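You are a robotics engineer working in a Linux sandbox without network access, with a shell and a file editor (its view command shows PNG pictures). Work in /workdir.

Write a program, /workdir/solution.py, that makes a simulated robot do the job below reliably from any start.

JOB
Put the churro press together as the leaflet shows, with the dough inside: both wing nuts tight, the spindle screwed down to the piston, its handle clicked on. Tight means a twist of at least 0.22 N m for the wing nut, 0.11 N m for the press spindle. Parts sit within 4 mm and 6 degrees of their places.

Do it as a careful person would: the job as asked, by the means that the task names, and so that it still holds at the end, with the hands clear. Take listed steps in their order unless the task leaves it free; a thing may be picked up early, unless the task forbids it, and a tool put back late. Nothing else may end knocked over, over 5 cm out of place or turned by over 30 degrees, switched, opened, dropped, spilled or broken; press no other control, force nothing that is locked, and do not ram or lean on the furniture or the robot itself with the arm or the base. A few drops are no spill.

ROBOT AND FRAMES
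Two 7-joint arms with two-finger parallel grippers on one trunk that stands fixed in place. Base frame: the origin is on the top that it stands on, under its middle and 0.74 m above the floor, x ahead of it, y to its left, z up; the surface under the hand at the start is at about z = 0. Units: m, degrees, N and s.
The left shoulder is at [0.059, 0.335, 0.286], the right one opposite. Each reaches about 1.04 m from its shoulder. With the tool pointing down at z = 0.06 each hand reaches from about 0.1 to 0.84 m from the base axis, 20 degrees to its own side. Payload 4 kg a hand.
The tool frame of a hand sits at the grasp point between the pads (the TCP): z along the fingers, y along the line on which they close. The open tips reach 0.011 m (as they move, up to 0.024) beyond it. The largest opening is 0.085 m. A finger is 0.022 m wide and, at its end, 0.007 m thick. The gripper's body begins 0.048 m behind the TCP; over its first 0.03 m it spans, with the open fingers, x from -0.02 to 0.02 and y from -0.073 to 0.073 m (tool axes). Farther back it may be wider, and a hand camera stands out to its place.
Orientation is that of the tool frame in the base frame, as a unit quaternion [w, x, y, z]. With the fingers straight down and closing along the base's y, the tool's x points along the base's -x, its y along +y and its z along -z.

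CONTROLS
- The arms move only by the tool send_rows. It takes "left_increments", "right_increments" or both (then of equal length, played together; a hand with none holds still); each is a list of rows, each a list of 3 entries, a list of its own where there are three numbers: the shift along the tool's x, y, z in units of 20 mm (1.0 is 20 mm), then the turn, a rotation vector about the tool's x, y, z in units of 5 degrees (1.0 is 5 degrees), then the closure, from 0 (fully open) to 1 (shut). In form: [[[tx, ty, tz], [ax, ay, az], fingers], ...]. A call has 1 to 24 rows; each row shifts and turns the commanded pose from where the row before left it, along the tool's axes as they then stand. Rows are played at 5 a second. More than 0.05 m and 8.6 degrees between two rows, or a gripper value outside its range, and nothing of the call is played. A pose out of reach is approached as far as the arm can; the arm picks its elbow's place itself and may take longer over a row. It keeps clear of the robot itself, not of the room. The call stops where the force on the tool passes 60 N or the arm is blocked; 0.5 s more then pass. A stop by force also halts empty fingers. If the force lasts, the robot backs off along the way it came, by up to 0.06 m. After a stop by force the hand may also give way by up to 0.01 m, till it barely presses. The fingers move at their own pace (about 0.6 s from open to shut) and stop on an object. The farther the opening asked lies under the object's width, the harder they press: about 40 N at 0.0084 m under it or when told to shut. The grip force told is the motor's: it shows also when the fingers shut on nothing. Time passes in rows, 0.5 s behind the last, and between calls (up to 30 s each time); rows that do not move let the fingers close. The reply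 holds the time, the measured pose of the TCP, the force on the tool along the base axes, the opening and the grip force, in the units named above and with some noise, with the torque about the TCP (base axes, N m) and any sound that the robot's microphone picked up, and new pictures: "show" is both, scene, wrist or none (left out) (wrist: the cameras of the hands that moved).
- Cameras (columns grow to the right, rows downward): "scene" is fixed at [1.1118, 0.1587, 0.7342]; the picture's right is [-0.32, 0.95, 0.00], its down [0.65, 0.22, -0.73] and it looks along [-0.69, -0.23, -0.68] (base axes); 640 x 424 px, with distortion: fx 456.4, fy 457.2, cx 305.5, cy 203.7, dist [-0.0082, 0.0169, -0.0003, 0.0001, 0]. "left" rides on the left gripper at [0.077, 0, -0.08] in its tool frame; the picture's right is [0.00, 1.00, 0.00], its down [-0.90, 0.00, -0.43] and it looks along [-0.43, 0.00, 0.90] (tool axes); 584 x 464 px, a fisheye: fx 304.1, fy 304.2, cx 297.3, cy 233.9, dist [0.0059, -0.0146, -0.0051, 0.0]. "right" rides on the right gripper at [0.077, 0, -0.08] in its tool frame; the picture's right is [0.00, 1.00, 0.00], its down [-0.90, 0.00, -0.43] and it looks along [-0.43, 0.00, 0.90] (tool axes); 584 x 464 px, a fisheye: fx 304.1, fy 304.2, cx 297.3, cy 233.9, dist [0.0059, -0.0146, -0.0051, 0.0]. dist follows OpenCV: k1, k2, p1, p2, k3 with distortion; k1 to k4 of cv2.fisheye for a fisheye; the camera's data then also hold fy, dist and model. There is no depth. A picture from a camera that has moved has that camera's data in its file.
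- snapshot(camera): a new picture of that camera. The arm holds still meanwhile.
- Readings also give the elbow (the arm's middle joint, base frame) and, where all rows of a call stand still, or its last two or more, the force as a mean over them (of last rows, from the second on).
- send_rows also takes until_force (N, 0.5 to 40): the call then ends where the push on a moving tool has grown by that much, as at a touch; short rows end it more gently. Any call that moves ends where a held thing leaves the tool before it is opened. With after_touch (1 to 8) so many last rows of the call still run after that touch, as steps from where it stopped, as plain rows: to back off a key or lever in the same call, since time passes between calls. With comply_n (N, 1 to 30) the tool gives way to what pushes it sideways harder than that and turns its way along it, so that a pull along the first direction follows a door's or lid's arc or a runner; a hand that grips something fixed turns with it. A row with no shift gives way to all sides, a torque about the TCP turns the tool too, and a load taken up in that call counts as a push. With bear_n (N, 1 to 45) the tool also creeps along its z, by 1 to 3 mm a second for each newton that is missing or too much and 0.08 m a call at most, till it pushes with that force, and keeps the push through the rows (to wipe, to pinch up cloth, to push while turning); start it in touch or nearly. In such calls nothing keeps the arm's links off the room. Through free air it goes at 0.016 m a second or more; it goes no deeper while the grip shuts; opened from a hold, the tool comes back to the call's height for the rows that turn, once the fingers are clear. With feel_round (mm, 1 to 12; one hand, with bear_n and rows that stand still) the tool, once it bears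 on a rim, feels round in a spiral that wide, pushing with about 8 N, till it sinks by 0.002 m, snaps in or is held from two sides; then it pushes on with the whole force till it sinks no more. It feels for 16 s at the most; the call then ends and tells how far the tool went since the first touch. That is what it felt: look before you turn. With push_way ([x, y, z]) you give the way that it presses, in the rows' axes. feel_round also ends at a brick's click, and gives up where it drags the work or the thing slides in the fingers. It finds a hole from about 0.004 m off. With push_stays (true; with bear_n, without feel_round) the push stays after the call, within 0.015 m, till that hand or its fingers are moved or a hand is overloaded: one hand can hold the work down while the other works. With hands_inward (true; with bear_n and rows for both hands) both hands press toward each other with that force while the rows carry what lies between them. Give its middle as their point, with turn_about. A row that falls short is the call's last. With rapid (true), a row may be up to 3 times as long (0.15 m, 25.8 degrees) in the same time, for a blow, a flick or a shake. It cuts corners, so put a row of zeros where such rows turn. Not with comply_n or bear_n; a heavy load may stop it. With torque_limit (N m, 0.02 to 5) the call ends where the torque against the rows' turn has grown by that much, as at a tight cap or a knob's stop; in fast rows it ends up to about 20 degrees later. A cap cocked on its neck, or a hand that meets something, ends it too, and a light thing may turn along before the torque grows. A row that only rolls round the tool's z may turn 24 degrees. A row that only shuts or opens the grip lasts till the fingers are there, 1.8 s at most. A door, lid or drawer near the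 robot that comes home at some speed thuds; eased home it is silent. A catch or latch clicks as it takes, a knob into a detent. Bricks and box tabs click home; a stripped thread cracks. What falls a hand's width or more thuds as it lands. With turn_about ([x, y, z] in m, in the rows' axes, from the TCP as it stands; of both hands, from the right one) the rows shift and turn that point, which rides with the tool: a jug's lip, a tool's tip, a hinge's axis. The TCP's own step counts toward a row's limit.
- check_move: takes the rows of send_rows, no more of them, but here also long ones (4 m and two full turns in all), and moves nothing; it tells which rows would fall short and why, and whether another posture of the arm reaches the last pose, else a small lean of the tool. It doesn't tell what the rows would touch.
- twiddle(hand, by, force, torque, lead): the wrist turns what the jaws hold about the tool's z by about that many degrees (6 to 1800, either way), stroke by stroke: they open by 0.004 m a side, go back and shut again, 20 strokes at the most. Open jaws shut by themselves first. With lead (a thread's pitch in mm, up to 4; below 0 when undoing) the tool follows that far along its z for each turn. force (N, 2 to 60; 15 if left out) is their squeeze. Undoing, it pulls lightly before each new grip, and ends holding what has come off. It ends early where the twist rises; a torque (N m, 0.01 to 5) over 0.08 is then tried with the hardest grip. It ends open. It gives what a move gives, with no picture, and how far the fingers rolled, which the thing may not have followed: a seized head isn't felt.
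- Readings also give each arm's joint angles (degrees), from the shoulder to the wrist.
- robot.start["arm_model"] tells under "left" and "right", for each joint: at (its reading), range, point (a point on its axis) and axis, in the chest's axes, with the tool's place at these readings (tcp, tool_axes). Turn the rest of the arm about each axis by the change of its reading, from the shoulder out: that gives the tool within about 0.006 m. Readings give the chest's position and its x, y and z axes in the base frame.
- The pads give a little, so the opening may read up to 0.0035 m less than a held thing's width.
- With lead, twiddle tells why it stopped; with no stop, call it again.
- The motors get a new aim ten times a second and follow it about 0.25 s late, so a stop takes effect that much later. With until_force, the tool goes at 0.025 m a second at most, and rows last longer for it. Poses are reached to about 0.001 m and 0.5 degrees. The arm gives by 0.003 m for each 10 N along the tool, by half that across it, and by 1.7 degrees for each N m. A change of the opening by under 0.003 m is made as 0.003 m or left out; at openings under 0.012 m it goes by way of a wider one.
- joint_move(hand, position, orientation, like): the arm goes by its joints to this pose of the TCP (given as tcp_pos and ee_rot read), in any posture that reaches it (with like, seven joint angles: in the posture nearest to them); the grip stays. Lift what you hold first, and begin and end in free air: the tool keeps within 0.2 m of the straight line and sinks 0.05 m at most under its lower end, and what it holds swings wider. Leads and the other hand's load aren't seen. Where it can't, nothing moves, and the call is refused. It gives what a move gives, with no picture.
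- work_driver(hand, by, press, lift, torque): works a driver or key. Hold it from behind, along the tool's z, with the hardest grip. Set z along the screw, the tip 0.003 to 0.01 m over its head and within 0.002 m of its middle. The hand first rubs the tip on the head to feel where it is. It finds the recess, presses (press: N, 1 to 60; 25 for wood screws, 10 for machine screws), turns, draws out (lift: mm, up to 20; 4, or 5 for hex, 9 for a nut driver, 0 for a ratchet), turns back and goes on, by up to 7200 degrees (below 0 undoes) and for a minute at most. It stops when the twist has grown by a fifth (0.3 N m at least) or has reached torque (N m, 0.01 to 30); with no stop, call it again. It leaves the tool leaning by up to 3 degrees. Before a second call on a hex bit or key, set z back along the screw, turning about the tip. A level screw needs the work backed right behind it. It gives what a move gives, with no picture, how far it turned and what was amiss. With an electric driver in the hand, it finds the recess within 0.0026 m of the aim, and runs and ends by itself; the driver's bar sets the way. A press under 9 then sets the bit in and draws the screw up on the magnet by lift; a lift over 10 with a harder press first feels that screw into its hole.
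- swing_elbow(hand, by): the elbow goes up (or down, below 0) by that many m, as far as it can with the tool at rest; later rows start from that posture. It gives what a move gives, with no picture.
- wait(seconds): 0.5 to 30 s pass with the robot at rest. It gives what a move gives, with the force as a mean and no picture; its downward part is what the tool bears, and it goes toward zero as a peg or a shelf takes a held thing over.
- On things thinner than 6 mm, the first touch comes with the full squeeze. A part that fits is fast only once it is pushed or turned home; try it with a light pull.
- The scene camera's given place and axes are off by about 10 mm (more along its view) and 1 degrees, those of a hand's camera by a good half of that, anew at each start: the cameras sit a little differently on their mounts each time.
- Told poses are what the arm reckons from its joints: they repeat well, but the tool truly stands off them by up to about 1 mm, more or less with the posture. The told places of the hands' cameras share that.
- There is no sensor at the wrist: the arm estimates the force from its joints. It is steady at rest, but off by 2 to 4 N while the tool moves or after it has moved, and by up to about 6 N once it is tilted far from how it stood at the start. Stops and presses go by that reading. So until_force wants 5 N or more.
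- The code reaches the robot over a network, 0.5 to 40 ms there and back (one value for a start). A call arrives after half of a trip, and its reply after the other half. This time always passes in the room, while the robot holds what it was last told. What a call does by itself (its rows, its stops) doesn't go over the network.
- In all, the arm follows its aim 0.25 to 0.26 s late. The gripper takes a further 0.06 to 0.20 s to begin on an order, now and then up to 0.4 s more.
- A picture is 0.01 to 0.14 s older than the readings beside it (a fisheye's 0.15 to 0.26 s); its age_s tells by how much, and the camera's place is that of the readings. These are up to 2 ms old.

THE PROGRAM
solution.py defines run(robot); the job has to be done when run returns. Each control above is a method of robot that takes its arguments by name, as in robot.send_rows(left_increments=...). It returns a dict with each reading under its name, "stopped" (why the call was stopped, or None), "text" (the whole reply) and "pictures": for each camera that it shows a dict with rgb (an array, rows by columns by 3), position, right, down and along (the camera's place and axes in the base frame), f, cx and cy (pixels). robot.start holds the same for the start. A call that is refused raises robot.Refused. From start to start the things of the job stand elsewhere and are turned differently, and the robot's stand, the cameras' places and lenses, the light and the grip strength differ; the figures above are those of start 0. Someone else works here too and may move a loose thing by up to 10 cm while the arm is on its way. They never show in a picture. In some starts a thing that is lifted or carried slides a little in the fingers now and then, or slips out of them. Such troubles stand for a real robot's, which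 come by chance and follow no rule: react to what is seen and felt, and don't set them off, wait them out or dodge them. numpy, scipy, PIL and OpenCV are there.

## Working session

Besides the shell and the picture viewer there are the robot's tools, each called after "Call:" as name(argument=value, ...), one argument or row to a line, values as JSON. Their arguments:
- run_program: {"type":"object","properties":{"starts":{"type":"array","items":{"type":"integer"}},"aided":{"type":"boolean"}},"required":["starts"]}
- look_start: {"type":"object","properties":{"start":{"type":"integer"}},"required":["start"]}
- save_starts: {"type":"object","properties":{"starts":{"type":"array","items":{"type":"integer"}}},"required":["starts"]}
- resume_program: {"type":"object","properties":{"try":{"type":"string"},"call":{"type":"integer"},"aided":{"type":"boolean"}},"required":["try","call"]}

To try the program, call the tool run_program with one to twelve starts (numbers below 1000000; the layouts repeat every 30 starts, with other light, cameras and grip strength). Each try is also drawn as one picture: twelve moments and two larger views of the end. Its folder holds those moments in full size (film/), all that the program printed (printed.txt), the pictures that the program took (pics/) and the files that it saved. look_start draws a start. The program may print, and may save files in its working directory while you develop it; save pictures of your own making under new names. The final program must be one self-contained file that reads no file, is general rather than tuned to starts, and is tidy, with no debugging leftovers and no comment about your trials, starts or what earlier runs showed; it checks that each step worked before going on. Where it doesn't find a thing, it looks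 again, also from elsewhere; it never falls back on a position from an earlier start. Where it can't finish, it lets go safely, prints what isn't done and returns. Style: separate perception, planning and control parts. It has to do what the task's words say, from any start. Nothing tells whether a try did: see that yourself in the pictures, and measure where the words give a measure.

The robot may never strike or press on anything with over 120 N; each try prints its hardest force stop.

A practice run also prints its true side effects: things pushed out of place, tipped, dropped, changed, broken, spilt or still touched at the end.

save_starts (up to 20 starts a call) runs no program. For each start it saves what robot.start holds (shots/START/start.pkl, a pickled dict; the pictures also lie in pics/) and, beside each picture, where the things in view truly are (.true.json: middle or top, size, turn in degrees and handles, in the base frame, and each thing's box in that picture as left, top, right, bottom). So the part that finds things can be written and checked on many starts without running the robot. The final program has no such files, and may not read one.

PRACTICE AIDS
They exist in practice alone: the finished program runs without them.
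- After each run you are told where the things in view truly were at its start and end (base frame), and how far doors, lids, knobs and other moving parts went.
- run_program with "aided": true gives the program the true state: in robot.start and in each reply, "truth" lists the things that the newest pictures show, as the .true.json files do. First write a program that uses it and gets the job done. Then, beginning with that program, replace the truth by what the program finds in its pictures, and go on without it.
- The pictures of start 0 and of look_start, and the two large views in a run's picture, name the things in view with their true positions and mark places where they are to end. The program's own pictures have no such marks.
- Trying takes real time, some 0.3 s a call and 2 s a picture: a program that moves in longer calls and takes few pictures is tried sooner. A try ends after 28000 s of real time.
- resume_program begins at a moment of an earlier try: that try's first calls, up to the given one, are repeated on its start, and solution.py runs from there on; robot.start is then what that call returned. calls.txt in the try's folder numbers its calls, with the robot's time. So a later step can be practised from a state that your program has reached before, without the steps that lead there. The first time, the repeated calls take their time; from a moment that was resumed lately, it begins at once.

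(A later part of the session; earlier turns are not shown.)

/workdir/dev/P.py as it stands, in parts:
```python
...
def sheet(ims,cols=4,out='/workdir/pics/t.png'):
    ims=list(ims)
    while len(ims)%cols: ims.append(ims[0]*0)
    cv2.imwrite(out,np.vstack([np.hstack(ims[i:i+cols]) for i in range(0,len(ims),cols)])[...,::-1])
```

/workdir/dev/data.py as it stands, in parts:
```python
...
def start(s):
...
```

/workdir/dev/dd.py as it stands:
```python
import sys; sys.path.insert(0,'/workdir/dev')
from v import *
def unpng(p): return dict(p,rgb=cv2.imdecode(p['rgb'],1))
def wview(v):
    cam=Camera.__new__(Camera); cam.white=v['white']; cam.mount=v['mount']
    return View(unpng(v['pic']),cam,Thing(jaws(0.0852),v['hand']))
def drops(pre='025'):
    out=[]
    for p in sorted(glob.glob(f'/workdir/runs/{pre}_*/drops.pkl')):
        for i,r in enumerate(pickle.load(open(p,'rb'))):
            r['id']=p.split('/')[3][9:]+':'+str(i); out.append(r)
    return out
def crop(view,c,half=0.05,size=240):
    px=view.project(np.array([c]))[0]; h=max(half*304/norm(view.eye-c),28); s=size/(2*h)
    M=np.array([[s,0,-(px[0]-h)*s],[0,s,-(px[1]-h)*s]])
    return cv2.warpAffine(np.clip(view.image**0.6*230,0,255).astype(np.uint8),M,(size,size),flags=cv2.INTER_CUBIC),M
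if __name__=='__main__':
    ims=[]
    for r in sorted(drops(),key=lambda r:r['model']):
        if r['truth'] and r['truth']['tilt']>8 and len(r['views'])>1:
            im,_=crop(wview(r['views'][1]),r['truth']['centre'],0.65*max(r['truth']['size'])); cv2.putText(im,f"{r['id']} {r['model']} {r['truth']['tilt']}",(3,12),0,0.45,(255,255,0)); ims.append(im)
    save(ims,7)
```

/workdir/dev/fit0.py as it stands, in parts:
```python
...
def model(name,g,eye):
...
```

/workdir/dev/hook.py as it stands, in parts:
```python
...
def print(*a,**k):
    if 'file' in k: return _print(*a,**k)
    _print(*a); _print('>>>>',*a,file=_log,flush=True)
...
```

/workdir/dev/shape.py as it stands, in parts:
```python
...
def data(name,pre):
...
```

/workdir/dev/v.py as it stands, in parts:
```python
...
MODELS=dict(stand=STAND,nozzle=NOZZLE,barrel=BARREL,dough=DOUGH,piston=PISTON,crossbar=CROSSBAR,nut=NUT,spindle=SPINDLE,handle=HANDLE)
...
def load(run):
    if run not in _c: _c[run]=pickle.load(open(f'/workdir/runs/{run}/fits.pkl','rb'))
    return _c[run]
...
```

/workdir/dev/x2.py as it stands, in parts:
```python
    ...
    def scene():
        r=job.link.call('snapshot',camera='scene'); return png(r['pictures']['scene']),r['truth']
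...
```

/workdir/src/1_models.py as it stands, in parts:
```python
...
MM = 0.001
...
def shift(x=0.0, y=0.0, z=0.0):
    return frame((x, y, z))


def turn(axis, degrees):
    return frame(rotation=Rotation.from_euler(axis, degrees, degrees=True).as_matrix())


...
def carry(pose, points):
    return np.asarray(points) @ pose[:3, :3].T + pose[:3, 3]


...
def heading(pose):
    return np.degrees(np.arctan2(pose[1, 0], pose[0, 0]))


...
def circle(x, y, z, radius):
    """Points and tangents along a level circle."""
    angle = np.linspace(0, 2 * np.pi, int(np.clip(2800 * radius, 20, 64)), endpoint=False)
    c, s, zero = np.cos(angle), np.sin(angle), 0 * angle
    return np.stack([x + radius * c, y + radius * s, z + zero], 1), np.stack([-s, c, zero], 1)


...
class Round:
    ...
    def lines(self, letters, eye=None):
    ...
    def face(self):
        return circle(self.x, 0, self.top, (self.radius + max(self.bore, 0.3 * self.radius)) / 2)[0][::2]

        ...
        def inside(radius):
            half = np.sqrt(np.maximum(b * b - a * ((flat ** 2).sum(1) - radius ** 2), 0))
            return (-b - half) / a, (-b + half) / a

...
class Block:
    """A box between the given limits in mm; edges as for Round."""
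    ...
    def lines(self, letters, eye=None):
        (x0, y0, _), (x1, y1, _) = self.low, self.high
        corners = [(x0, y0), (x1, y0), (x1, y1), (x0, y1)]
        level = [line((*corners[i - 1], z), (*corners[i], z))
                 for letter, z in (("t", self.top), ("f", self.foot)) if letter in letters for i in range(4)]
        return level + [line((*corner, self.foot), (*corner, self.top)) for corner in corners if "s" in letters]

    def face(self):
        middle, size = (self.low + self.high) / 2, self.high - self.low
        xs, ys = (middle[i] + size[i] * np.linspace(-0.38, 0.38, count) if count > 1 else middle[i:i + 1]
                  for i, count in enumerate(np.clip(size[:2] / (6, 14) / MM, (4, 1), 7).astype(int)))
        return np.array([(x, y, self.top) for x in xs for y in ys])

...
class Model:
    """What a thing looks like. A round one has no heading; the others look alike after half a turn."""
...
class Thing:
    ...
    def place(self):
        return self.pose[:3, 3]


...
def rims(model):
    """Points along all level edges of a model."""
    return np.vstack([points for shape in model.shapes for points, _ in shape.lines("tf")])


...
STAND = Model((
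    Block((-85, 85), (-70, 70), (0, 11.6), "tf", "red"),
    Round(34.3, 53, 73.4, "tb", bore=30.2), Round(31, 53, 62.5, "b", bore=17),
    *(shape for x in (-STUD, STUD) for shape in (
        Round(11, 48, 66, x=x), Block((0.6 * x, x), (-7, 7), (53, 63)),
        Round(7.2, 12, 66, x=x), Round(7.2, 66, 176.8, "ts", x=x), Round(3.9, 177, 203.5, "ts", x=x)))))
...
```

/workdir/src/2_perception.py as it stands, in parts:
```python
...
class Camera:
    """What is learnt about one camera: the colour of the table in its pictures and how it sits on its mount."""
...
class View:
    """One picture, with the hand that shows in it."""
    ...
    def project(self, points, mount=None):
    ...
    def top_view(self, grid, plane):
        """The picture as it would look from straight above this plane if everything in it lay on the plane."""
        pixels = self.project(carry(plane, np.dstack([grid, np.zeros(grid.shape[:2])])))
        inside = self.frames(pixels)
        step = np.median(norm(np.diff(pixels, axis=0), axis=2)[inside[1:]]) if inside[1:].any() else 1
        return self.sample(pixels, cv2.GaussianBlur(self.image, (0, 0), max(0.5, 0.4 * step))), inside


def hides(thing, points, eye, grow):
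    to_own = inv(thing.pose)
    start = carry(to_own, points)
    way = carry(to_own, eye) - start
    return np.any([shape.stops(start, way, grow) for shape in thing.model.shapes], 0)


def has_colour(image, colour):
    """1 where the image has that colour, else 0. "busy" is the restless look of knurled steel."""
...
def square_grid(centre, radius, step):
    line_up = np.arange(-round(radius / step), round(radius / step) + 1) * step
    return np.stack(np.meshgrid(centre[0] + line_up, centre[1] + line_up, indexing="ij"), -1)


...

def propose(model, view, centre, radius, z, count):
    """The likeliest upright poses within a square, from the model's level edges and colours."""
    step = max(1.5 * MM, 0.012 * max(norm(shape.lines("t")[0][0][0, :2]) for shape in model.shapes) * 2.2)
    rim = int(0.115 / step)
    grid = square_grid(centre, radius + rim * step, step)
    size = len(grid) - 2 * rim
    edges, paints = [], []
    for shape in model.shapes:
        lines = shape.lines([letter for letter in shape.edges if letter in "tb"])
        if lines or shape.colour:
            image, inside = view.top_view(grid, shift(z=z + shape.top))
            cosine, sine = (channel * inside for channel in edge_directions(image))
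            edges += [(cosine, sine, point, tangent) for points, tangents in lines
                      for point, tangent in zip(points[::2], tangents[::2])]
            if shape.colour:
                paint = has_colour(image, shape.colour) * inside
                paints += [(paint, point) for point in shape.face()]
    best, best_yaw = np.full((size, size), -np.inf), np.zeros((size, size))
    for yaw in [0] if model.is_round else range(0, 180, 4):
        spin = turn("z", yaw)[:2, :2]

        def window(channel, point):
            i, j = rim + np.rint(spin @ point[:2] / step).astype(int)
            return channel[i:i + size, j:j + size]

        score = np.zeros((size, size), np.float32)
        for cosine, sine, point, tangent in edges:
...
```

```bash
cd /workdir/dev && cat > nov.py <<'EOF'
def novelties(before, now, known):
    """Places on the table where the second view shows something that the first did not, the plainest first."""
    step = 3 * MM
    grid = square_grid((0.45, 0), 0.6, step)
    plane = shift(z=0.015)
    (old, inside), (new, _) = before.top_view(grid, plane), now.top_view(grid, plane)
    old, new = (np.log(cv2.GaussianBlur(image, (0, 0), 0.8) + 0.05) for image in (old, new))
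    change = new - old
    change = norm(change - np.median(change[inside], 0), axis=2)
    old_relief, new_relief = (norm(image - cv2.GaussianBlur(image, (0, 0), 8), axis=2) for image in (old, new))
    points = np.insert(grid.reshape(-1, 2), 2, plane[2, 3], 1)
    inside &= ~np.any([hides(thing, points, now.eye, GROW) for thing in known], 0).reshape(inside.shape)
    fresh = np.clip(np.minimum(change, new_relief) - THR, 0, 0.15) * inside
    fresh = cv2.GaussianBlur(fresh * (new_relief > REL*old_relief), (0, 0), 5)
    places = []
    while len(places) < 6 and fresh.max() > 0.002:
        cell = np.unravel_index(np.argmax(fresh), fresh.shape)
        places.append((grid[cell], fresh.max()))
        fresh[norm(grid - grid[cell], axis=2) < 0.06] = 0
    return places
GROW=0.012;THR=0.06;REL=1.0
EOF
cat > n1.py <<'EOF'
from dd import *
exec(open('/workdir/dev/nov.py').read())
D=[r for r in drops() if r['truth']]
for k,r in enumerate(D):
    t=r['truth']; a,b=unpng(r['first']),unpng(r['after']); cam=Camera(a)
    known=[Thing(MODELS[n],p) for n,p in r['bench'] if n=='stand']
    pl=novelties(View(a,cam),View(b,cam),known); d=[norm(p-t['centre'][:2]) for p,_ in pl]; i=int(np.argmin(d)) if d else -1
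    ds=norm(known[0].place[:2]-t['centre'][:2])
    if t['foot_top_z'][0]<0.03: print(k,r['id'],r['model'],'z%.0f'%(1e3*t['foot_top_z'][0]),'stand %.0f'%(1e3*ds),'orig %.0f'%(1e3*norm(r['origin'][:2]-t['centre'][:2])),'at %.0f'%(1e3*norm(r['at'][:2]-t['centre'][:2])),f'rank {i}/{len(pl)}',d and (((pl[i][0]-t['centre'][:2])*1e3).round().tolist(),round(pl[i][1]*1e3)),'MISS' if not d or d[i]>0.05 else '',[round(x*1e3) for _,x in pl])
EOF
python n1.py
```

```text
2 1:2 dough z-5 stand 214 orig 115 at 61 rank 1/6 ([22.0, 7.0], 121)  [142, 121, 112, 103, 51, 48]
3 1:3 piston z4 stand 190 orig 66 at 190 rank 0/6 ([0.0, -34.0], 143)  [143, 122, 114, 101, 61, 54]
4 1:4 crossbar z4 stand 184 orig 56 at 186 rank 1/6 ([16.0, -8.0], 133)  [143, 133, 122, 115, 102, 94]
5 1:5 nut z-1 stand 290 orig 25 at 25 rank 1/6 ([-88.0, -56.0], 132) MISS [143, 132, 121, 115, 103, 96]
8 1:8 handle z4 stand 263 orig 1 at 0 rank 5/6 ([14.0, -67.0], 96) MISS [133, 133, 123, 114, 101, 96]
11 20:2 dough z0 stand 285 orig 49 at 49 rank 0/6 ([26.0, -3.0], 143)  [143, 30, 28, 25, 23, 21]
12 20:3 piston z-13 stand 268 orig 258 at 268 rank 1/6 ([15.0, -24.0], 110)  [143, 110, 27, 22, 22, 21]
13 20:4 crossbar z4 stand 206 orig 90 at 202 rank 4/6 ([-7.0, 30.0], 45)  [143, 110, 85, 76, 45, 44]
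14 20:5 nut z-1 stand 184 orig 36 at 87 rank 2/6 ([16.0, -10.0], 86)  [143, 110, 86, 82, 76, 45]
15 20:6 spindle z4 stand 353 orig 3 at 30 rank 5/6 ([10.0, -124.0], 44) MISS [143, 110, 90, 83, 75, 44]
16 24:0 nozzle z4 stand 193 orig 5 at 54 rank 0/6 ([7.0, 26.0], 76)  [76, 28, 9, 8, 6, 5]
17 24:1 barrel z-1 stand 170 orig 169 at 83 rank 0/6 ([29.0, -8.0], 101)  [101, 92, 85, 64, 53, 48]
18 24:2 dough z4 stand 308 orig 6 at 2 rank 5/6 ([52.0, 78.0], 50) MISS [99, 89, 85, 63, 53, 50]
19 24:3 piston z-3 stand 133 orig 86 at 61 rank 4/6 ([-39.0, 32.0], 46) MISS [100, 89, 63, 50, 46, 45]
20 24:4 crossbar z0 stand 121 orig 205 at 121 rank 0/6 ([5.0, 23.0], 111)  [111, 100, 89, 88, 64, 48]
22 24:6 nut z-6 stand 157 orig 246 at 148 rank 4/6 ([0.0, 19.0], 81)  [111, 99, 91, 86, 81, 64]
23 24:7 spindle z12 stand 2 orig 359 at 1 rank 3/6 ([-31.0, 108.0], 86) MISS [111, 99, 91, 86, 81, 72]
24 24:8 handle z-740 stand 284 orig 522 at 277 rank 2/6 ([17.0, 42.0], 91)  [110, 101, 91, 85, 82, 64]
26 26:1 barrel z4 stand 336 orig 5 at 5 rank 1/6 ([-85.0, -39.0], 39) MISS [129, 39, 20, 18, 11, 10]
27 26:2 dough z-3 stand 124 orig 247 at 82 rank 1/6 ([-21.0, -10.0], 44)  [88, 44, 42, 16, 14, 14]
28 26:3 piston z4 stand 249 orig 33 at 175 rank 1/6 ([8.0, -25.0], 56)  [123, 56, 50, 44, 18, 18]
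29 26:4 crossbar z9 stand 146 orig 161 at 139 rank 1/6 ([-9.0, -8.0], 97)  [109, 97, 57, 49, 43, 31]
30 26:5 nut z0 stand 95 orig 123 at 24 rank 1/6 ([-82.0, 69.0], 98) MISS [107, 98, 57, 54, 49, 43]
32 26:7 spindle z-10 stand 211 orig 491 at 212 rank 1/6 ([1.0, -5.0], 98)  [109, 98, 94, 77, 49, 48]
34 28:0 nozzle z-7 stand 108 orig 297 at 111 rank 0/6 ([13.0, -25.0], 85)  [85, 64, 53, 52, 47, 38]
35 28:1 barrel z-6 stand 254 orig 387 at 253 rank 1/6 ([3.0, 10.0], 115)  [132, 115, 86, 67, 63, 60]
36 28:2 dough z4 stand 320 orig 3 at 3 rank 3/6 ([31.0, 388.0], 65) MISS [132, 114, 85, 65, 65, 62]
37 28:3 piston z-22 stand 495 orig 317 at 409 rank 2/6 ([4.0, -18.0], 90)  [132, 116, 90, 87, 69, 60]
38 28:4 crossbar z4 stand 228 orig 2 at 1 rank 3/6 ([2.0, -204.0], 86) MISS [132, 115, 92, 86, 67, 65]
39 28:5 nut z4 stand 189 orig 5 at 15 rank 3/6 ([-36.0, -115.0], 86) MISS [132, 116, 92, 86, 65, 63]
40 28:6 nut z9 stand 44 orig 227 at 37 rank 3/6 ([163.0, -3.0], 86) MISS [132, 116, 90, 86, 70, 66]
41 28:7 spindle z9 stand 4 orig 347 at 4 rank 3/6 ([116.0, -7.0], 85) MISS [133, 114, 92, 85, 70, 62]
42 28:8 handle z4 stand 248 orig 2 at 71 rank 1/6 ([-183.0, -21.0], 117) MISS [132, 117, 93, 88, 75, 73]
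43 29:0 nozzle z4 stand 183 orig 26 at 52 rank 2/6 ([30.0, -8.0], 13)  [110, 24, 13, 10, 7, 5]
45 29:2 dough z0 stand 165 orig 223 at 167 rank 0/6 ([-13.0, 25.0], 117)  [117, 112, 86, 39, 33, 23]
47 29:4 crossbar z4 stand 131 orig 101 at 93 rank 3/6 ([-20.0, 25.0], 65)  [117, 111, 79, 65, 35, 32]
48 29:5 nut z4 stand 178 orig 43 at 46 rank 3/6 ([-17.0, 15.0], 68)  [117, 112, 78, 68, 65, 38]
49 29:6 nut z-1 stand 184 orig 27 at 27 rank 2/6 ([-16.0, 13.0], 93)  [117, 112, 93, 78, 64, 36]
51 29:8 handle z4 stand 167 orig 60 at 91 rank 4/6 ([34.0, -8.0], 71)  [116, 113, 94, 81, 71, 55]
53 3:1 barrel z2 stand 158 orig 485 at 158 rank 2/6 ([28.0, 0.0], 49)  [113, 74, 49, 40, 34, 29]
54 3:2 dough z-7 stand 158 orig 396 at 155 rank 0/6 ([-7.0, 30.0], 122)  [122, 114, 71, 51, 48, 42]
55 3:3 piston z4 stand 247 orig 23 at 59 rank 3/6 ([-12.0, 39.0], 69)  [122, 116, 72, 69, 51, 49]
56 3:4 crossbar z0 stand 154 orig 273 at 152 rank 2/6 ([-13.0, -21.0], 85)  [135, 117, 85, 81, 79, 70]
57 3:5 nut z4 stand 202 orig 100 at 100 rank 1/6 ([-12.0, -21.0], 112)  [135, 112, 88, 80, 80, 70]
58 3:6 nut z-2 stand 232 orig 73 at 26 rank 2/6 ([-9.0, 7.0], 91)  [135, 114, 91, 85, 83, 79]
59 3:7 spindle z-3 stand 347 orig 40 at 39 rank 2/6 ([-25.0, 14.0], 114)  [135, 115, 114, 90, 88, 87]
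60 3:8 handle z-1 stand 110 orig 286 at 108 rank 3/6 ([-88.0, 54.0], 90) MISS [135, 115, 113, 90, 90, 80]
62 8:1 barrel z4 stand 329 orig 7 at 7 rank 1/6 ([19.0, 36.0], 51)  [56, 51, 43, 32, 29, 27]
63 8:2 dough z4 stand 307 orig 3 at 2 rank 1/6 ([-79.0, -64.0], 50) MISS [57, 50, 44, 42, 38, 32]
64 8:3 piston z4 stand 215 orig 17 at 61 rank 0/6 ([19.0, 17.0], 79)  [79, 55, 50, 45, 42, 29]
65 8:4 nut z15 stand 88 orig 134 at 22 rank 2/6 ([-193.0, 48.0], 69) MISS [107, 81, 69, 55, 54, 51]
66 8:5 nut z4 stand 304 orig 5 at 72 rank 4/6 ([-103.0, -10.0], 52) MISS [109, 81, 70, 56, 52, 52]
67 8:6 spindle z-5 stand 121 orig 465 at 122 rank 2/6 ([25.0, -3.0], 79)  [106, 81, 79, 68, 58, 56]
68 8:7 handle z4 stand 239 orig 2 at 2 rank 3/6 ([30.0, 43.0], 68) MISS [102, 81, 80, 68, 56, 55]
```

```bash
cd /workdir/dev && cat data.py | head -30; cat > lf2.py <<'EOF'
from P import *; import data
ims=[]
for s in range(30):
    d,T=data.start(s); t=[t for t in T if t['name']=='leaflet']; st=[t for t in T if t['name']=='stand'][0]
    if not t: print(s,'none'); continue
    t=t[0]; rel=inv(shift(*t['centre'][:2])@turn('z',t['yaw']))
    print(s,t['centre'],t['size'],t['yaw'],t['tilt'],(carry(rel,st['centre'])*1e3).round(),[(carry(rel,x['centre'])[:2]*1e3).round().tolist() for x in T if 'tray' in x['name']])
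    if s in (0,1,2,3,5,8,10,13,16,18,20,26):
        p=d['pictures']['scene']; v=View(p,Camera(p)); im=p['rgb'].copy()
        for sx in (-1,1):
          for sy in (-1,1):
            for z in (0,0.265):
                px=v.project(carry(inv(rel),[(sx*t['size'][0]/2,sy*t['size'][1]/2,z)]))[0]; cv2.circle(im,tuple(np.rint(px).astype(int).tolist()),4,(255,0,255) if sx>0 else (0,255,0),-1)
        ims.append(cv2.resize(im,(480,318)))
sheet(ims,3)
EOF
python lf2.py
```

```text
import pickle,json,glob,numpy as np
NAMES={'churro press stand':'stand','star nozzle':'nozzle','press barrel':'barrel','churro dough plug':'dough','press piston':'piston','press crossbar':'crossbar','wing nut':'nut','press spindle':'spindle','press handle':'handle','churro press tray':'tray','leaflet':'leaflet'}
def start(s):
    d=pickle.load(open(f'/workdir/shots/{s}/start.pkl','rb')); T={}
    for c in ('scene','left','right'):
        t=json.load(open(glob.glob(f'/workdir/shots/{s}/pics/*{c}.true.json')[0])); T[c]=t['things'] if isinstance(t,dict) else t
    allt={}
    for c in T:
        for t in T[c]: allt[(t['name'],tuple(t['centre']))]=t
    return d,[dict(t,name=NAMES[t['name']]) for t in allt.values()]
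0 [0.238, 0.209, 0.133] [0.42, 0.193, 0.265] 46.0 0 [  27. -410.  103.] [[-251.0, -300.0], [258.0, -309.0]]
1 [0.291, 0.269, 0.133] [0.42, 0.193, 0.265] 41.0 0 [ -41. -384.  103.] [[-304.0, -331.0], [208.0, -297.0]]
2 [0.223, 0.207, 0.133] [0.42, 0.193, 0.265] 40.0 0 [  40. -340.  103.] [[290.0, -278.0], [-206.0, -332.0]]
3 [0.226, -0.044, 0.133] [0.42, 0.193, 0.265] 90.0 0 [  79. -315.  103.] [[-186.0, -299.0], [325.0, -305.0]]
4 [0.226, 0.211, 0.133] [0.42, 0.193, 0.265] 46.0 0 [  12. -393.  103.] [[-244.0, -310.0], [267.0, -321.0]]
5 [0.254, 0.25, 0.133] [0.42, 0.193, 0.265] 51.0 0 [ -65. -317.  103.] [[-318.0, -290.0], [201.0, -338.0]]
6 [0.277, 0.261, 0.133] [0.42, 0.193, 0.265] 46.0 0 [ -55. -322.  103.] [[194.0, -317.0], [-316.0, -308.0]]
7 [0.231, 0.224, 0.133] [0.42, 0.193, 0.265] 40.0 0 [  40. -400.  103.] [[-223.0, -340.0], [289.0, -284.0]]
8 [0.278, -0.256, 0.133] [0.42, 0.193, 0.265] 138.0 0 [  81. -368.  103.] [[342.0, -366.0], [-169.0, -301.0]]
9 [0.243, 0.231, 0.133] [0.42, 0.193, 0.265] 48.0 0 [ -24. -409.  103.] [[-281.0, -302.0], [241.0, -340.0]]
10 [0.298, 0.294, 0.133] [0.42, 0.193, 0.265] 47.0 0 [ -90. -319.  103.] [[-360.0, -309.0], [163.0, -354.0]]
11 [0.227, 0.208, 0.133] [0.42, 0.193, 0.265] 46.0 0 [  13. -368.  103.] [[-243.0, -307.0], [267.0, -317.0]]
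12 [0.215, 0.204, 0.133] [0.42, 0.193, 0.265] 49.0 0 [  -6. -367.  103.] [[257.0, -333.0], [-248.0, -300.0]]
13 [0.212, 0.201, 0.133] [0.42, 0.193, 0.265] 41.0 0 [  68. -396.  103.] [[321.0, -320.0], [-199.0, -332.0]]
14 [0.231, 0.208, 0.133] [0.42, 0.193, 0.265] 43.0 0 [  18. -342.  103.] [[-230.0, -317.0], [270.0, -315.0]]
15 [0.217, -0.038, 0.133] [0.42, 0.193, 0.265] 92.0 0 [  46. -340.  103.] [[298.0, -330.0], [-203.0, -301.0]]
16 [0.289, 0.285, 0.133] [0.42, 0.193, 0.265] 42.0 0 [ -56. -365.  103.] [[199.0, -348.0], [-319.0, -339.0]]
17 [0.249, 0.221, 0.133] [0.42, 0.193, 0.265] 44.0 0 [  -8. -342.  103.] [[-257.0, -309.0]]
18 [0.285, -0.257, 0.133] [0.42, 0.193, 0.265] 138.0 0 [  99. -360.  103.] [[353.0, -339.0], [-163.0, -297.0]]
19 [0.214, 0.21, 0.133] [0.42, 0.193, 0.265] 42.0 0 [  45. -357.  103.] [[-213.0, -333.0], [306.0, -333.0]]
20 [0.205, -0.036, 0.133] [0.42, 0.193, 0.265] 86.0 0 [ -17. -399.  103.] [[-271.0, -340.0], [238.0, -333.0]]
21 [0.239, 0.218, 0.133] [0.42, 0.193, 0.265] 46.0 0 [ -35. -359.  103.] [[-259.0, -305.0], [239.0, -317.0]]
22 [0.221, 0.216, 0.133] [0.42, 0.193, 0.265] 52.0 0 [ -73. -314.  103.] [[186.0, -336.0], [-326.0, -284.0]]
23 [0.2, 0.188, 0.133] [0.42, 0.193, 0.265] 46.0 0 [  33. -357.  103.] [[-210.0, -312.0], [292.0, -354.0]]
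24 [0.253, 0.22, 0.133] [0.42, 0.193, 0.265] 46.0 0 [ -16. -333.  103.] [[-270.0, -297.0], [252.0, -321.0]]
25 [0.28, 0.269, 0.133] [0.42, 0.193, 0.265] 40.0 0 [ -30. -367.  103.] [[-289.0, -343.0], [221.0, -303.0]]
26 [0.224, 0.19, 0.133] [0.42, 0.193, 0.265] 45.0 0 [  -5. -312.  103.] [[238.0, -301.0], [-273.0, -301.0]]
27 [0.232, 0.226, 0.133] [0.42, 0.193, 0.265] 40.0 0 [  27. -419.  103.] [[-225.0, -341.0], [276.0, -336.0]]
28 [0.23, 0.224, 0.133] [0.42, 0.193, 0.265] 52.0 0 [ -36. -383.  103.] [[218.0, -350.0], [-288.0, -287.0]]
29 [0.205, -0.05, 0.133] [0.42, 0.193, 0.265] 83.0 0 [ 113. -308.  103.] [[370.0, -304.0], [-140.0, -340.0]]
```

View /workdir/pics/t.png

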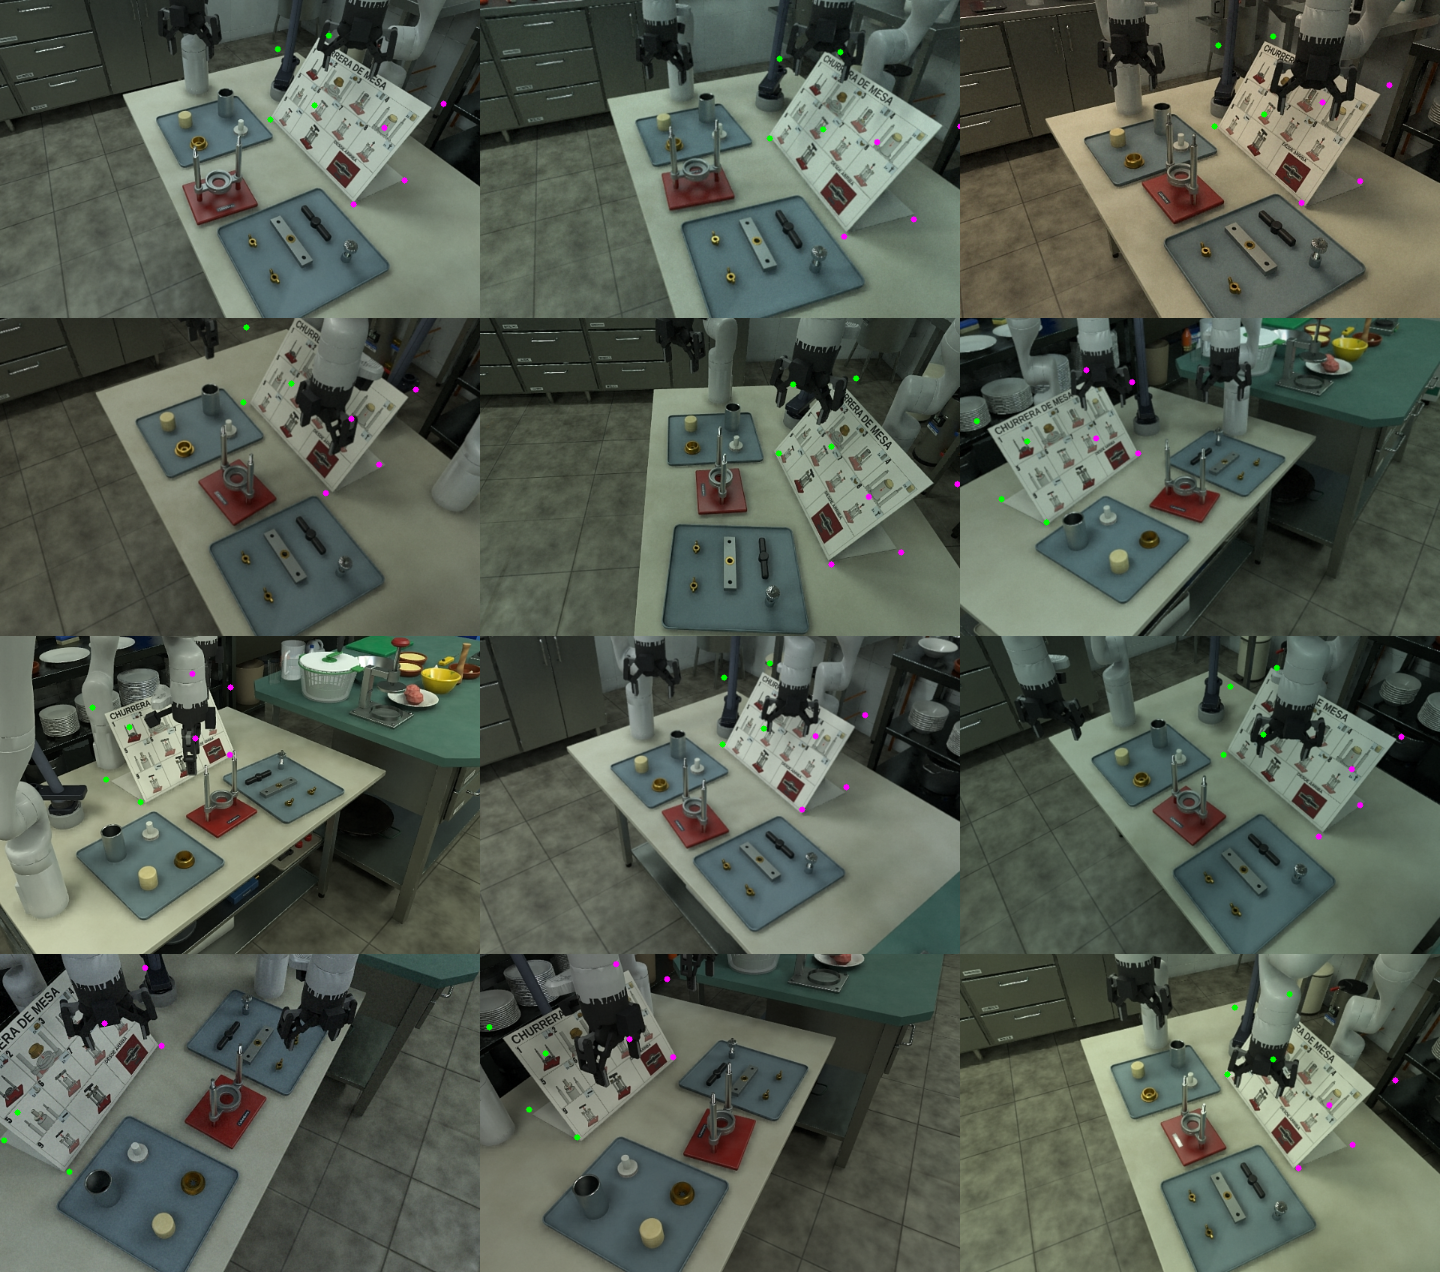

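```bash
cd /workdir && ls runs/028_start31/pics | head -5; cat runs/028_start31/pics/*scene.json | head -c 700; echo; python - <<'EOF'
import re
p='/workdir/src/2_perception.py'; s=open(p).read()
s=s.replace('''def propose(model, view, centre, radius, z, count):''','''def propose(model, view, centre, radius, z, count, yaws=range(0, 180, 4)):''')
s=s.replace('''    rim = int(0.115 / step)
''','''    rim = int(norm(rims(model)[:, :2], axis=1).max() / step) + 12
''')
s=s.replace("for yaw in [0] if model.is_round else range(0, 180, 4):","for yaw in [0] if model.is_round else yaws:")
open(p,'w').write(s)
EOF
cat > dev/lf3.py <<'EOF'
from P import *; import data,json,os
def steps(k): return Block((-210,210),(-96+17.8*k,-70+17.8*k),(33*k,33*k+33))
LEAFLET=Model((Block((-210,210),(-97,-95),(0,2),"t"),Block((-210,210),(43,45),(263,265),"t"),
   Block((112,198),(-84,-82),(23,24),"","red"),Block((112,198),(-48,-46),(92,93),"","red")))
ims=[];seen=set()
for run in sorted(glob.glob('/workdir/runs/02[2358]_*')):
    s=int(run.split('start')[1])
    if s in seen: continue
    seen.add(s); f=sorted(glob.glob(run+'/pics/*scene.png'))
    if not f: continue
    f=f[1] if '000' in f[0] and len(f)>1 else f[0]
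    j=json.load(open(f[:-4]+'.json')); p=dict(j,rgb=cv2.imread(f)[...,::-1].copy()); p.setdefault('f',j.get('fx'))
    t=[t for t in data.start(s%30)[1] if t['name']=='leaflet'][0]
    v=View(p,Camera(p)); t0=time.time(); pose=propose(LEAFLET,v,(0.3,0),0.45,0,1,range(0,360,3))[0]
    e=inv(shift(*t['centre'][:2])@turn('z',t['yaw']))@pose; print(s,(e[:2,3]*1e3).round(),round(heading(e)),round(time.time()-t0,1))
    if len(ims)<6:
        im=p['rgb'].copy()
        for sh in LEAFLET.shapes:
            for px in v.project(carry(pose,sh.lines('t')[0][0] if sh.edges else sh.face())) if not sh.edges else v.project(carry(pose,sh.lines('t')[1][0])): cv2.circle(im,tuple(np.rint(px).astype(int).tolist()),2,(255,0,255),-1)
        ims.append(im)
sheet(ims,2)
EOF
cd dev; python lf3.py | tr '\n' ';'
```

```text
000_left.json
000_left.png
000_right.json
000_right.png
000_scene.json
{"position": [1.0546, 0.1991, 0.7703], "right": [-0.3634, 0.9316, 0.0], "down": [0.6748, 0.2632, -0.6895], "along": [-0.6424, -0.2506, -0.7243], "f": 441.7, "cx": 305.5, "cy": 203.7, "fy": 442.4, "dist": [-0.0082, 0.0169, -0.0003, 0.0001, 0], "model": "radial", "age_s": 0.054}{"position": [1.0546, 0.1991, 0.7703], "right": [-0.3634, 0.9316, 0.0], "down": [0.6748, 0.2632, -0.6895], "along": [-0.6424, -0.2506, -0.7243], "f": 441.7, "cx": 305.5, "cy": 203.7, "fy": 442.4, "dist": [-0.0082, 0.0169, -0.0003, 0.0001, 0], "model": "radial", "age_s": 0.031}
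0 [ 200. -333.] -100 0.2;10 [  -9. -511.] 169 0.2;12 [-10.   7.] 2 0.2;16 [-108. -237.] -21 0.2;2 [  15. -235.] -22 0.2;20 [  74. -542.] 175 0.2;22 [  63. -491.] 155 0.2;25 [ -66. -232.] -31 0.2;27 [ 202. -528.] -175 0.2;4 [  -2. -249.] -43 0.2;5 [ -73. -181.] -42 0.2;8 [ 216. -445.] -156 0.2;11 [  69. -221.] -52 0.2;13 [  40. -293.] -26 0.2;14 [  90. -201.] -52 0.2;15 [ 229. -457.] -179 0.2;17 [ -22. -184.] -35 0.2;18 [ 171. -503.] 168 0.2;19 [ -15. -236.] -24 0.2;21 [ 155. -316.] -118 0.2;23 [ 147. -353.] -127 0.2;6 [ -20. -153.] -55 0.2;7 [ 128. -249.] -61 0.2;9 [ 132. -564.] 168 0.2;1 [ 143. -295.] -101 0.2;24 [ -13. -171.] -43 0.2;26 [ 195. -403.] -171 0.2;28 [ 138. -313.] -106 0.2;29 [ 282. -337.] -152 0.2;3 [  38. -196.] -21 0.2;31 [ 164. -289.] -101 0.2;33 [ 281. -220.] -99 0.2;37 [ 135. -533.] 176 0.2;39 [  59. -629.] 162 0.2;41 [ -13. -207.] -37 0.2;44 [ 224. -227.] -103 0.2;45 [ 242. -256.] -104 0.2;48 [ 159. -563.] 153 0.2;54 [  80. -513.] 167 0.2;56 [ 135. -171.] -81 0.2;58 [  25. -594.] 161 0.2;59 [ 297. -207.] -101 0.2;
```

```bash
cd /workdir/dev && cat > lf4.py <<'EOF'
from P import *; import data,json,os
ims=[]
for run in ['022_start0','022_start8','022_start16','028_start33','023_start19','028_start59']:
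    s=int(run.split('start')[1]); f=sorted(glob.glob('/workdir/runs/'+run+'/pics/*scene.png'))[1]
    j=json.load(open(f[:-4]+'.json')); p=dict(j,rgb=cv2.imread(f)[...,::-1].copy())
    t=[t for t in data.start(s%30)[1] if t['name']=='leaflet'][0]; v=View(p,Camera(p))
    plane=shift(*t['centre'][:2])@turn('z',t['yaw'])@shift(y=-0.096)@turn('x',62)@shift(y=0.15)
    im,ins=v.top_view(square_grid((0,0),0.26,0.0015),plane); im=im.transpose(1,0,2)[::-1].copy()
    ims.append((np.clip(im,0,1.3)**.7*200).astype('u1')); im,ins=v.top_view(square_grid((0,0),0.26,0.005),plane); im=im.transpose(1,0,2)[::-1].copy()
    ims.append(cv2.resize((255*np.dstack([has_colour(im,c) for c in('red','busy','pale')])).astype('u1'),ims[-1].shape[:2],interpolation=0))
sheet(ims,4)
EOF
python lf4.py
```

```text
(no output)
```

View /workdir/pics/t.png

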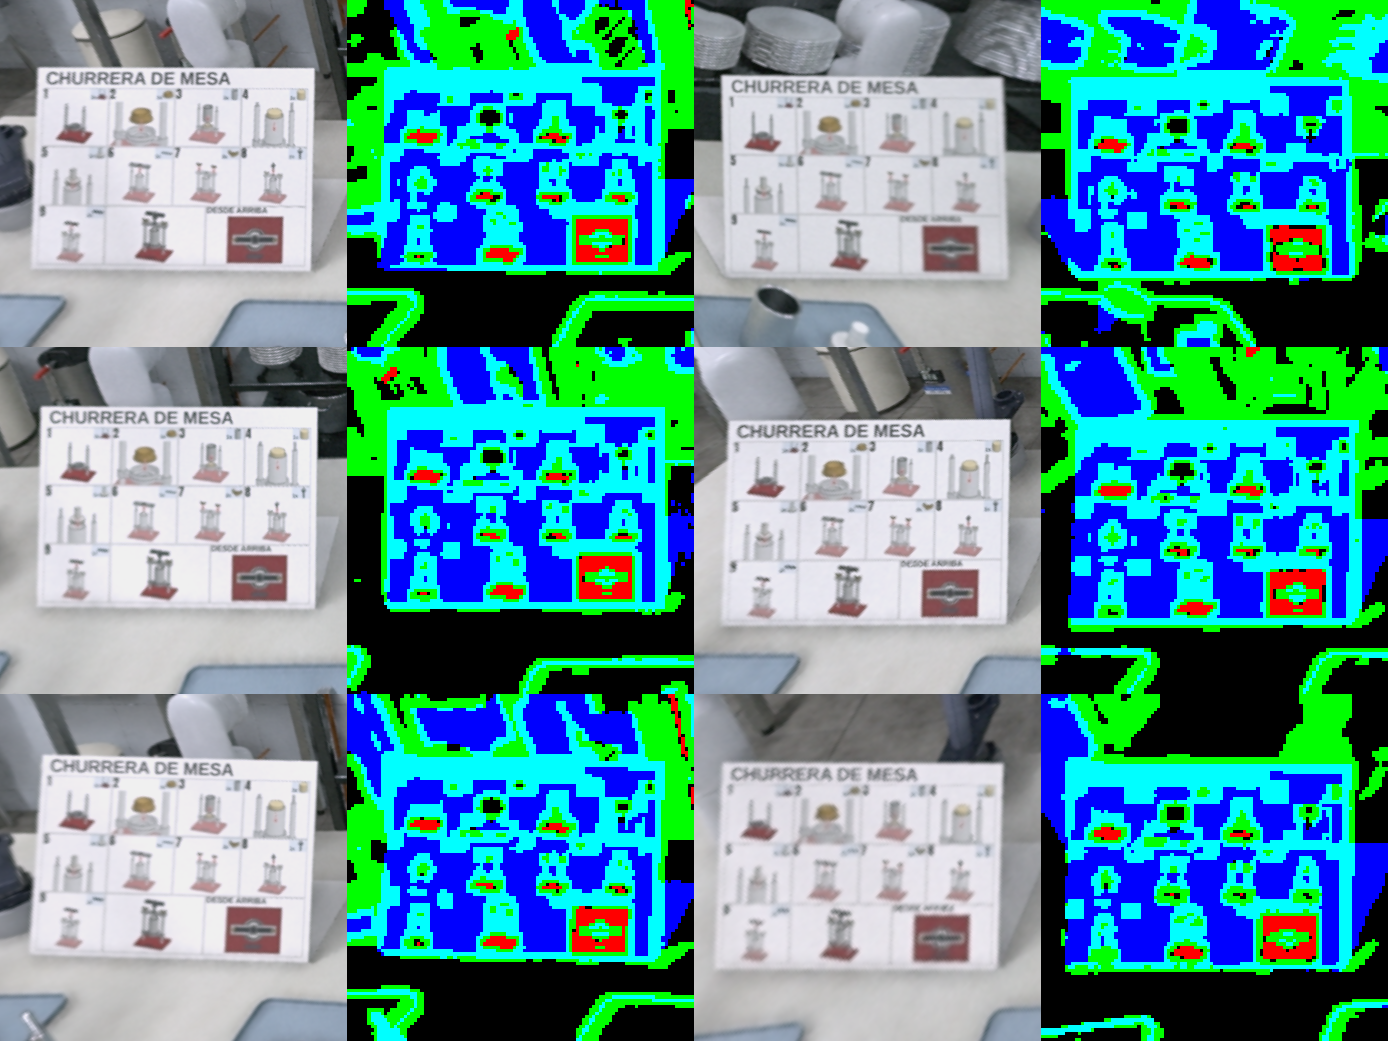

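```bash
cd /workdir/dev && python - <<'EOF'
s=open('lf3.py').read()
a=s.index('LEAFLET='); b=s.index('ims=[];seen')
s=s[:a]+'''LEAFLET = Model((
    *(Block((-210, 210), (-97 + 0.53 * z, -95 + 0.53 * z), (0, z), "t" * (z in (1, 265)), "pale") for z in range(1, 266, 33)),
    *(Block((75, 165), (-97 + 0.53 * z, -95 + 0.53 * z), (0, z), "", "red") for z in (18, 62))))
'''+s[b:]
open('lf3.py','w').write(s)
EOF
python lf3.py | tr '\n' ';'
```

```text
0 [21. 10.] 2 0.4;10 [30. -8.] 1 0.4;12 [28.  9.] 2 0.4;16 [-2. 27.] 0 0.4;2 [29. -1.] -1 0.4;20 [-30. -12.] 1 0.4;22 [-6.  3.] 2 0.4;25 [-2. 24.] 2 0.4;27 [-4. 50.] -4 0.4;4 [11.  0.] 2 0.4;5 [-3. -7.] 3 0.4;8 [-11. -11.] 0 0.3;11 [ 20. -23.] 2 0.4;13 [ 33. -13.] -2 0.4;14 [ 66. -13.] -1 0.4;15 [-11.   3.] 1 0.4;17 [ 8. 23.] -5 0.4;18 [-0. 14.] 0 0.4;19 [-3. 23.] 0 0.4;21 [ 5. 22.] 2 0.4;23 [ 32. -24.] -1 0.4;6 [ 5. 57.] -1 0.4;7 [24. -3.] -1 0.4;9 [-27.  21.] 0 0.4;1 [-13.  18.] 1 0.4;24 [ 7. 26.] 2 0.4;26 [ 10. -12.] 0 0.4;28 [-9. 13.] -4 0.4;29 [28. 36.] 1 0.4;3 [32. 17.] 0 0.4;31 [40. -5.] 1 0.4;33 [20. -1.] 0 0.4;37 [-51. 267.] 62 0.4;39 [-21. -13.] 0 0.4;41 [16.  7.] -4 0.4;44 [21. 29.] -1 0.4;45 [-4.  8.] 1 0.4;48 [ 16. -13.] 3 0.4;54 [-23.   5.] -1 0.4;56 [5. 1.] 0 0.4;58 [ -9. -26.] -1 0.4;59 [13.  4.] -2 0.4;
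```

```bash
cd /workdir/dev && sed -i "s/for run in \[.*\]:/for run in ['028_start37','023_start14','023_start6','022_start27']:/" lf4.py && python lf4.py && python - <<'EOF'
s=open('lf3.py').read()
s=s.replace("t0=time.time(); pose=","""t0=time.time(); st=[t for t in data.start(s%30)[1] if t['name']=='stand'][0]['centre']
    d=np.r_[st[:2]-propose(STAND,v,st,0.06,0,1)[0][:2,3],0]; v.camera.mount=inv(v.told)@shift(*d)@v.told; print((d[:2]*1e3).round(),end=''); pose=""")
s=s.replace("sheet(ims,2)","")
open('lf3.py','w').write(s)
EOF
python lf3.py | tr '\n' ';'
```

```text
[5. 5.]0 [30. 10.] 2 0.6;[-16.  11.]10 [13. 10.] 1 0.6;[-16. -24.]12 [-2.  7.] 2 0.6;[13. -5.]16 [ 3. 15.] 0 0.6;[-19. -11.]2 [15.  3.] -1 0.6;[-16.   3.]20 [-7.  2.] 1 0.6;[ 5. 13.]22 [ 3. 10.] 2 0.6;[13. -5.]25 [ 4. 11.] 2 0.6;[32.  3.]27 [14. 34.] -4 0.6;[-5.  0.]4 [6. 5.] 2 0.5;[-5. 16.]5 [17. 17.] 0 0.5;[-19.   0.]8 [2. 1.] 0 0.5;[-29.   0.]11 [12. -5.] 2 0.6;[-16.  -5.]13 [20. -9.] -2 0.5;[-40. -26.]14 [22. -6.] -1 0.6;[-5.  5.]15 [-4.  2.] 1 0.5;[13. -5.]17 [9. 6.] -2 0.6;[-3.  8.]18 [30.  8.] 0 0.6;[19.  5.]19 [15. 15.] 0 0.5;[-8. -5.]21 [10. 26.] -1 0.5;[-16.  19.]23 [32.  2.] -1 0.6;[29. -8.]6 [21. 31.] -1 0.6;[-13.   3.]7 [10.  9.] 2 0.6;[19.  5.]9 [-11.  12.] 0 0.6;[0. 0.]1 [-13.  18.] 1 0.6;[ 11. -11.]24 [ 3. 13.] 2 0.6;[-8.  8.]26 [14.  1.] 0 0.6;[11. 26.]28 [ 6. 24.] -4 0.6;[ 16. -19.]29 [18. 11.] 4 0.6;[ 11. -13.]3 [14.  5.] 0 0.6;[-21. -13.]31 [10. -2.] 1 0.6;[-11.  -3.]33 [14. 11.] 0 0.6;[24. 11.]37 [ -2. 297.] 59 0.6;[-13.  11.]39 [-24.  -0.] 0 0.6;[0. 3.]41 [25.  7.] -4 0.6;[-3. -3.]44 [13. 28.] -1 0.6;[ 0. 13.]45 [8. 8.] 1 0.6;[  3. -19.]48 [-27.  -2.] 0 0.6;[0. 5.]54 [-19.   9.] -1 0.6;[0. 5.]56 [10.  5.] 0 0.6;[-8. 26.]58 [20. -4.] -1 0.6;[-5. 11.]59 [12. 10.] 1 0.6;
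```

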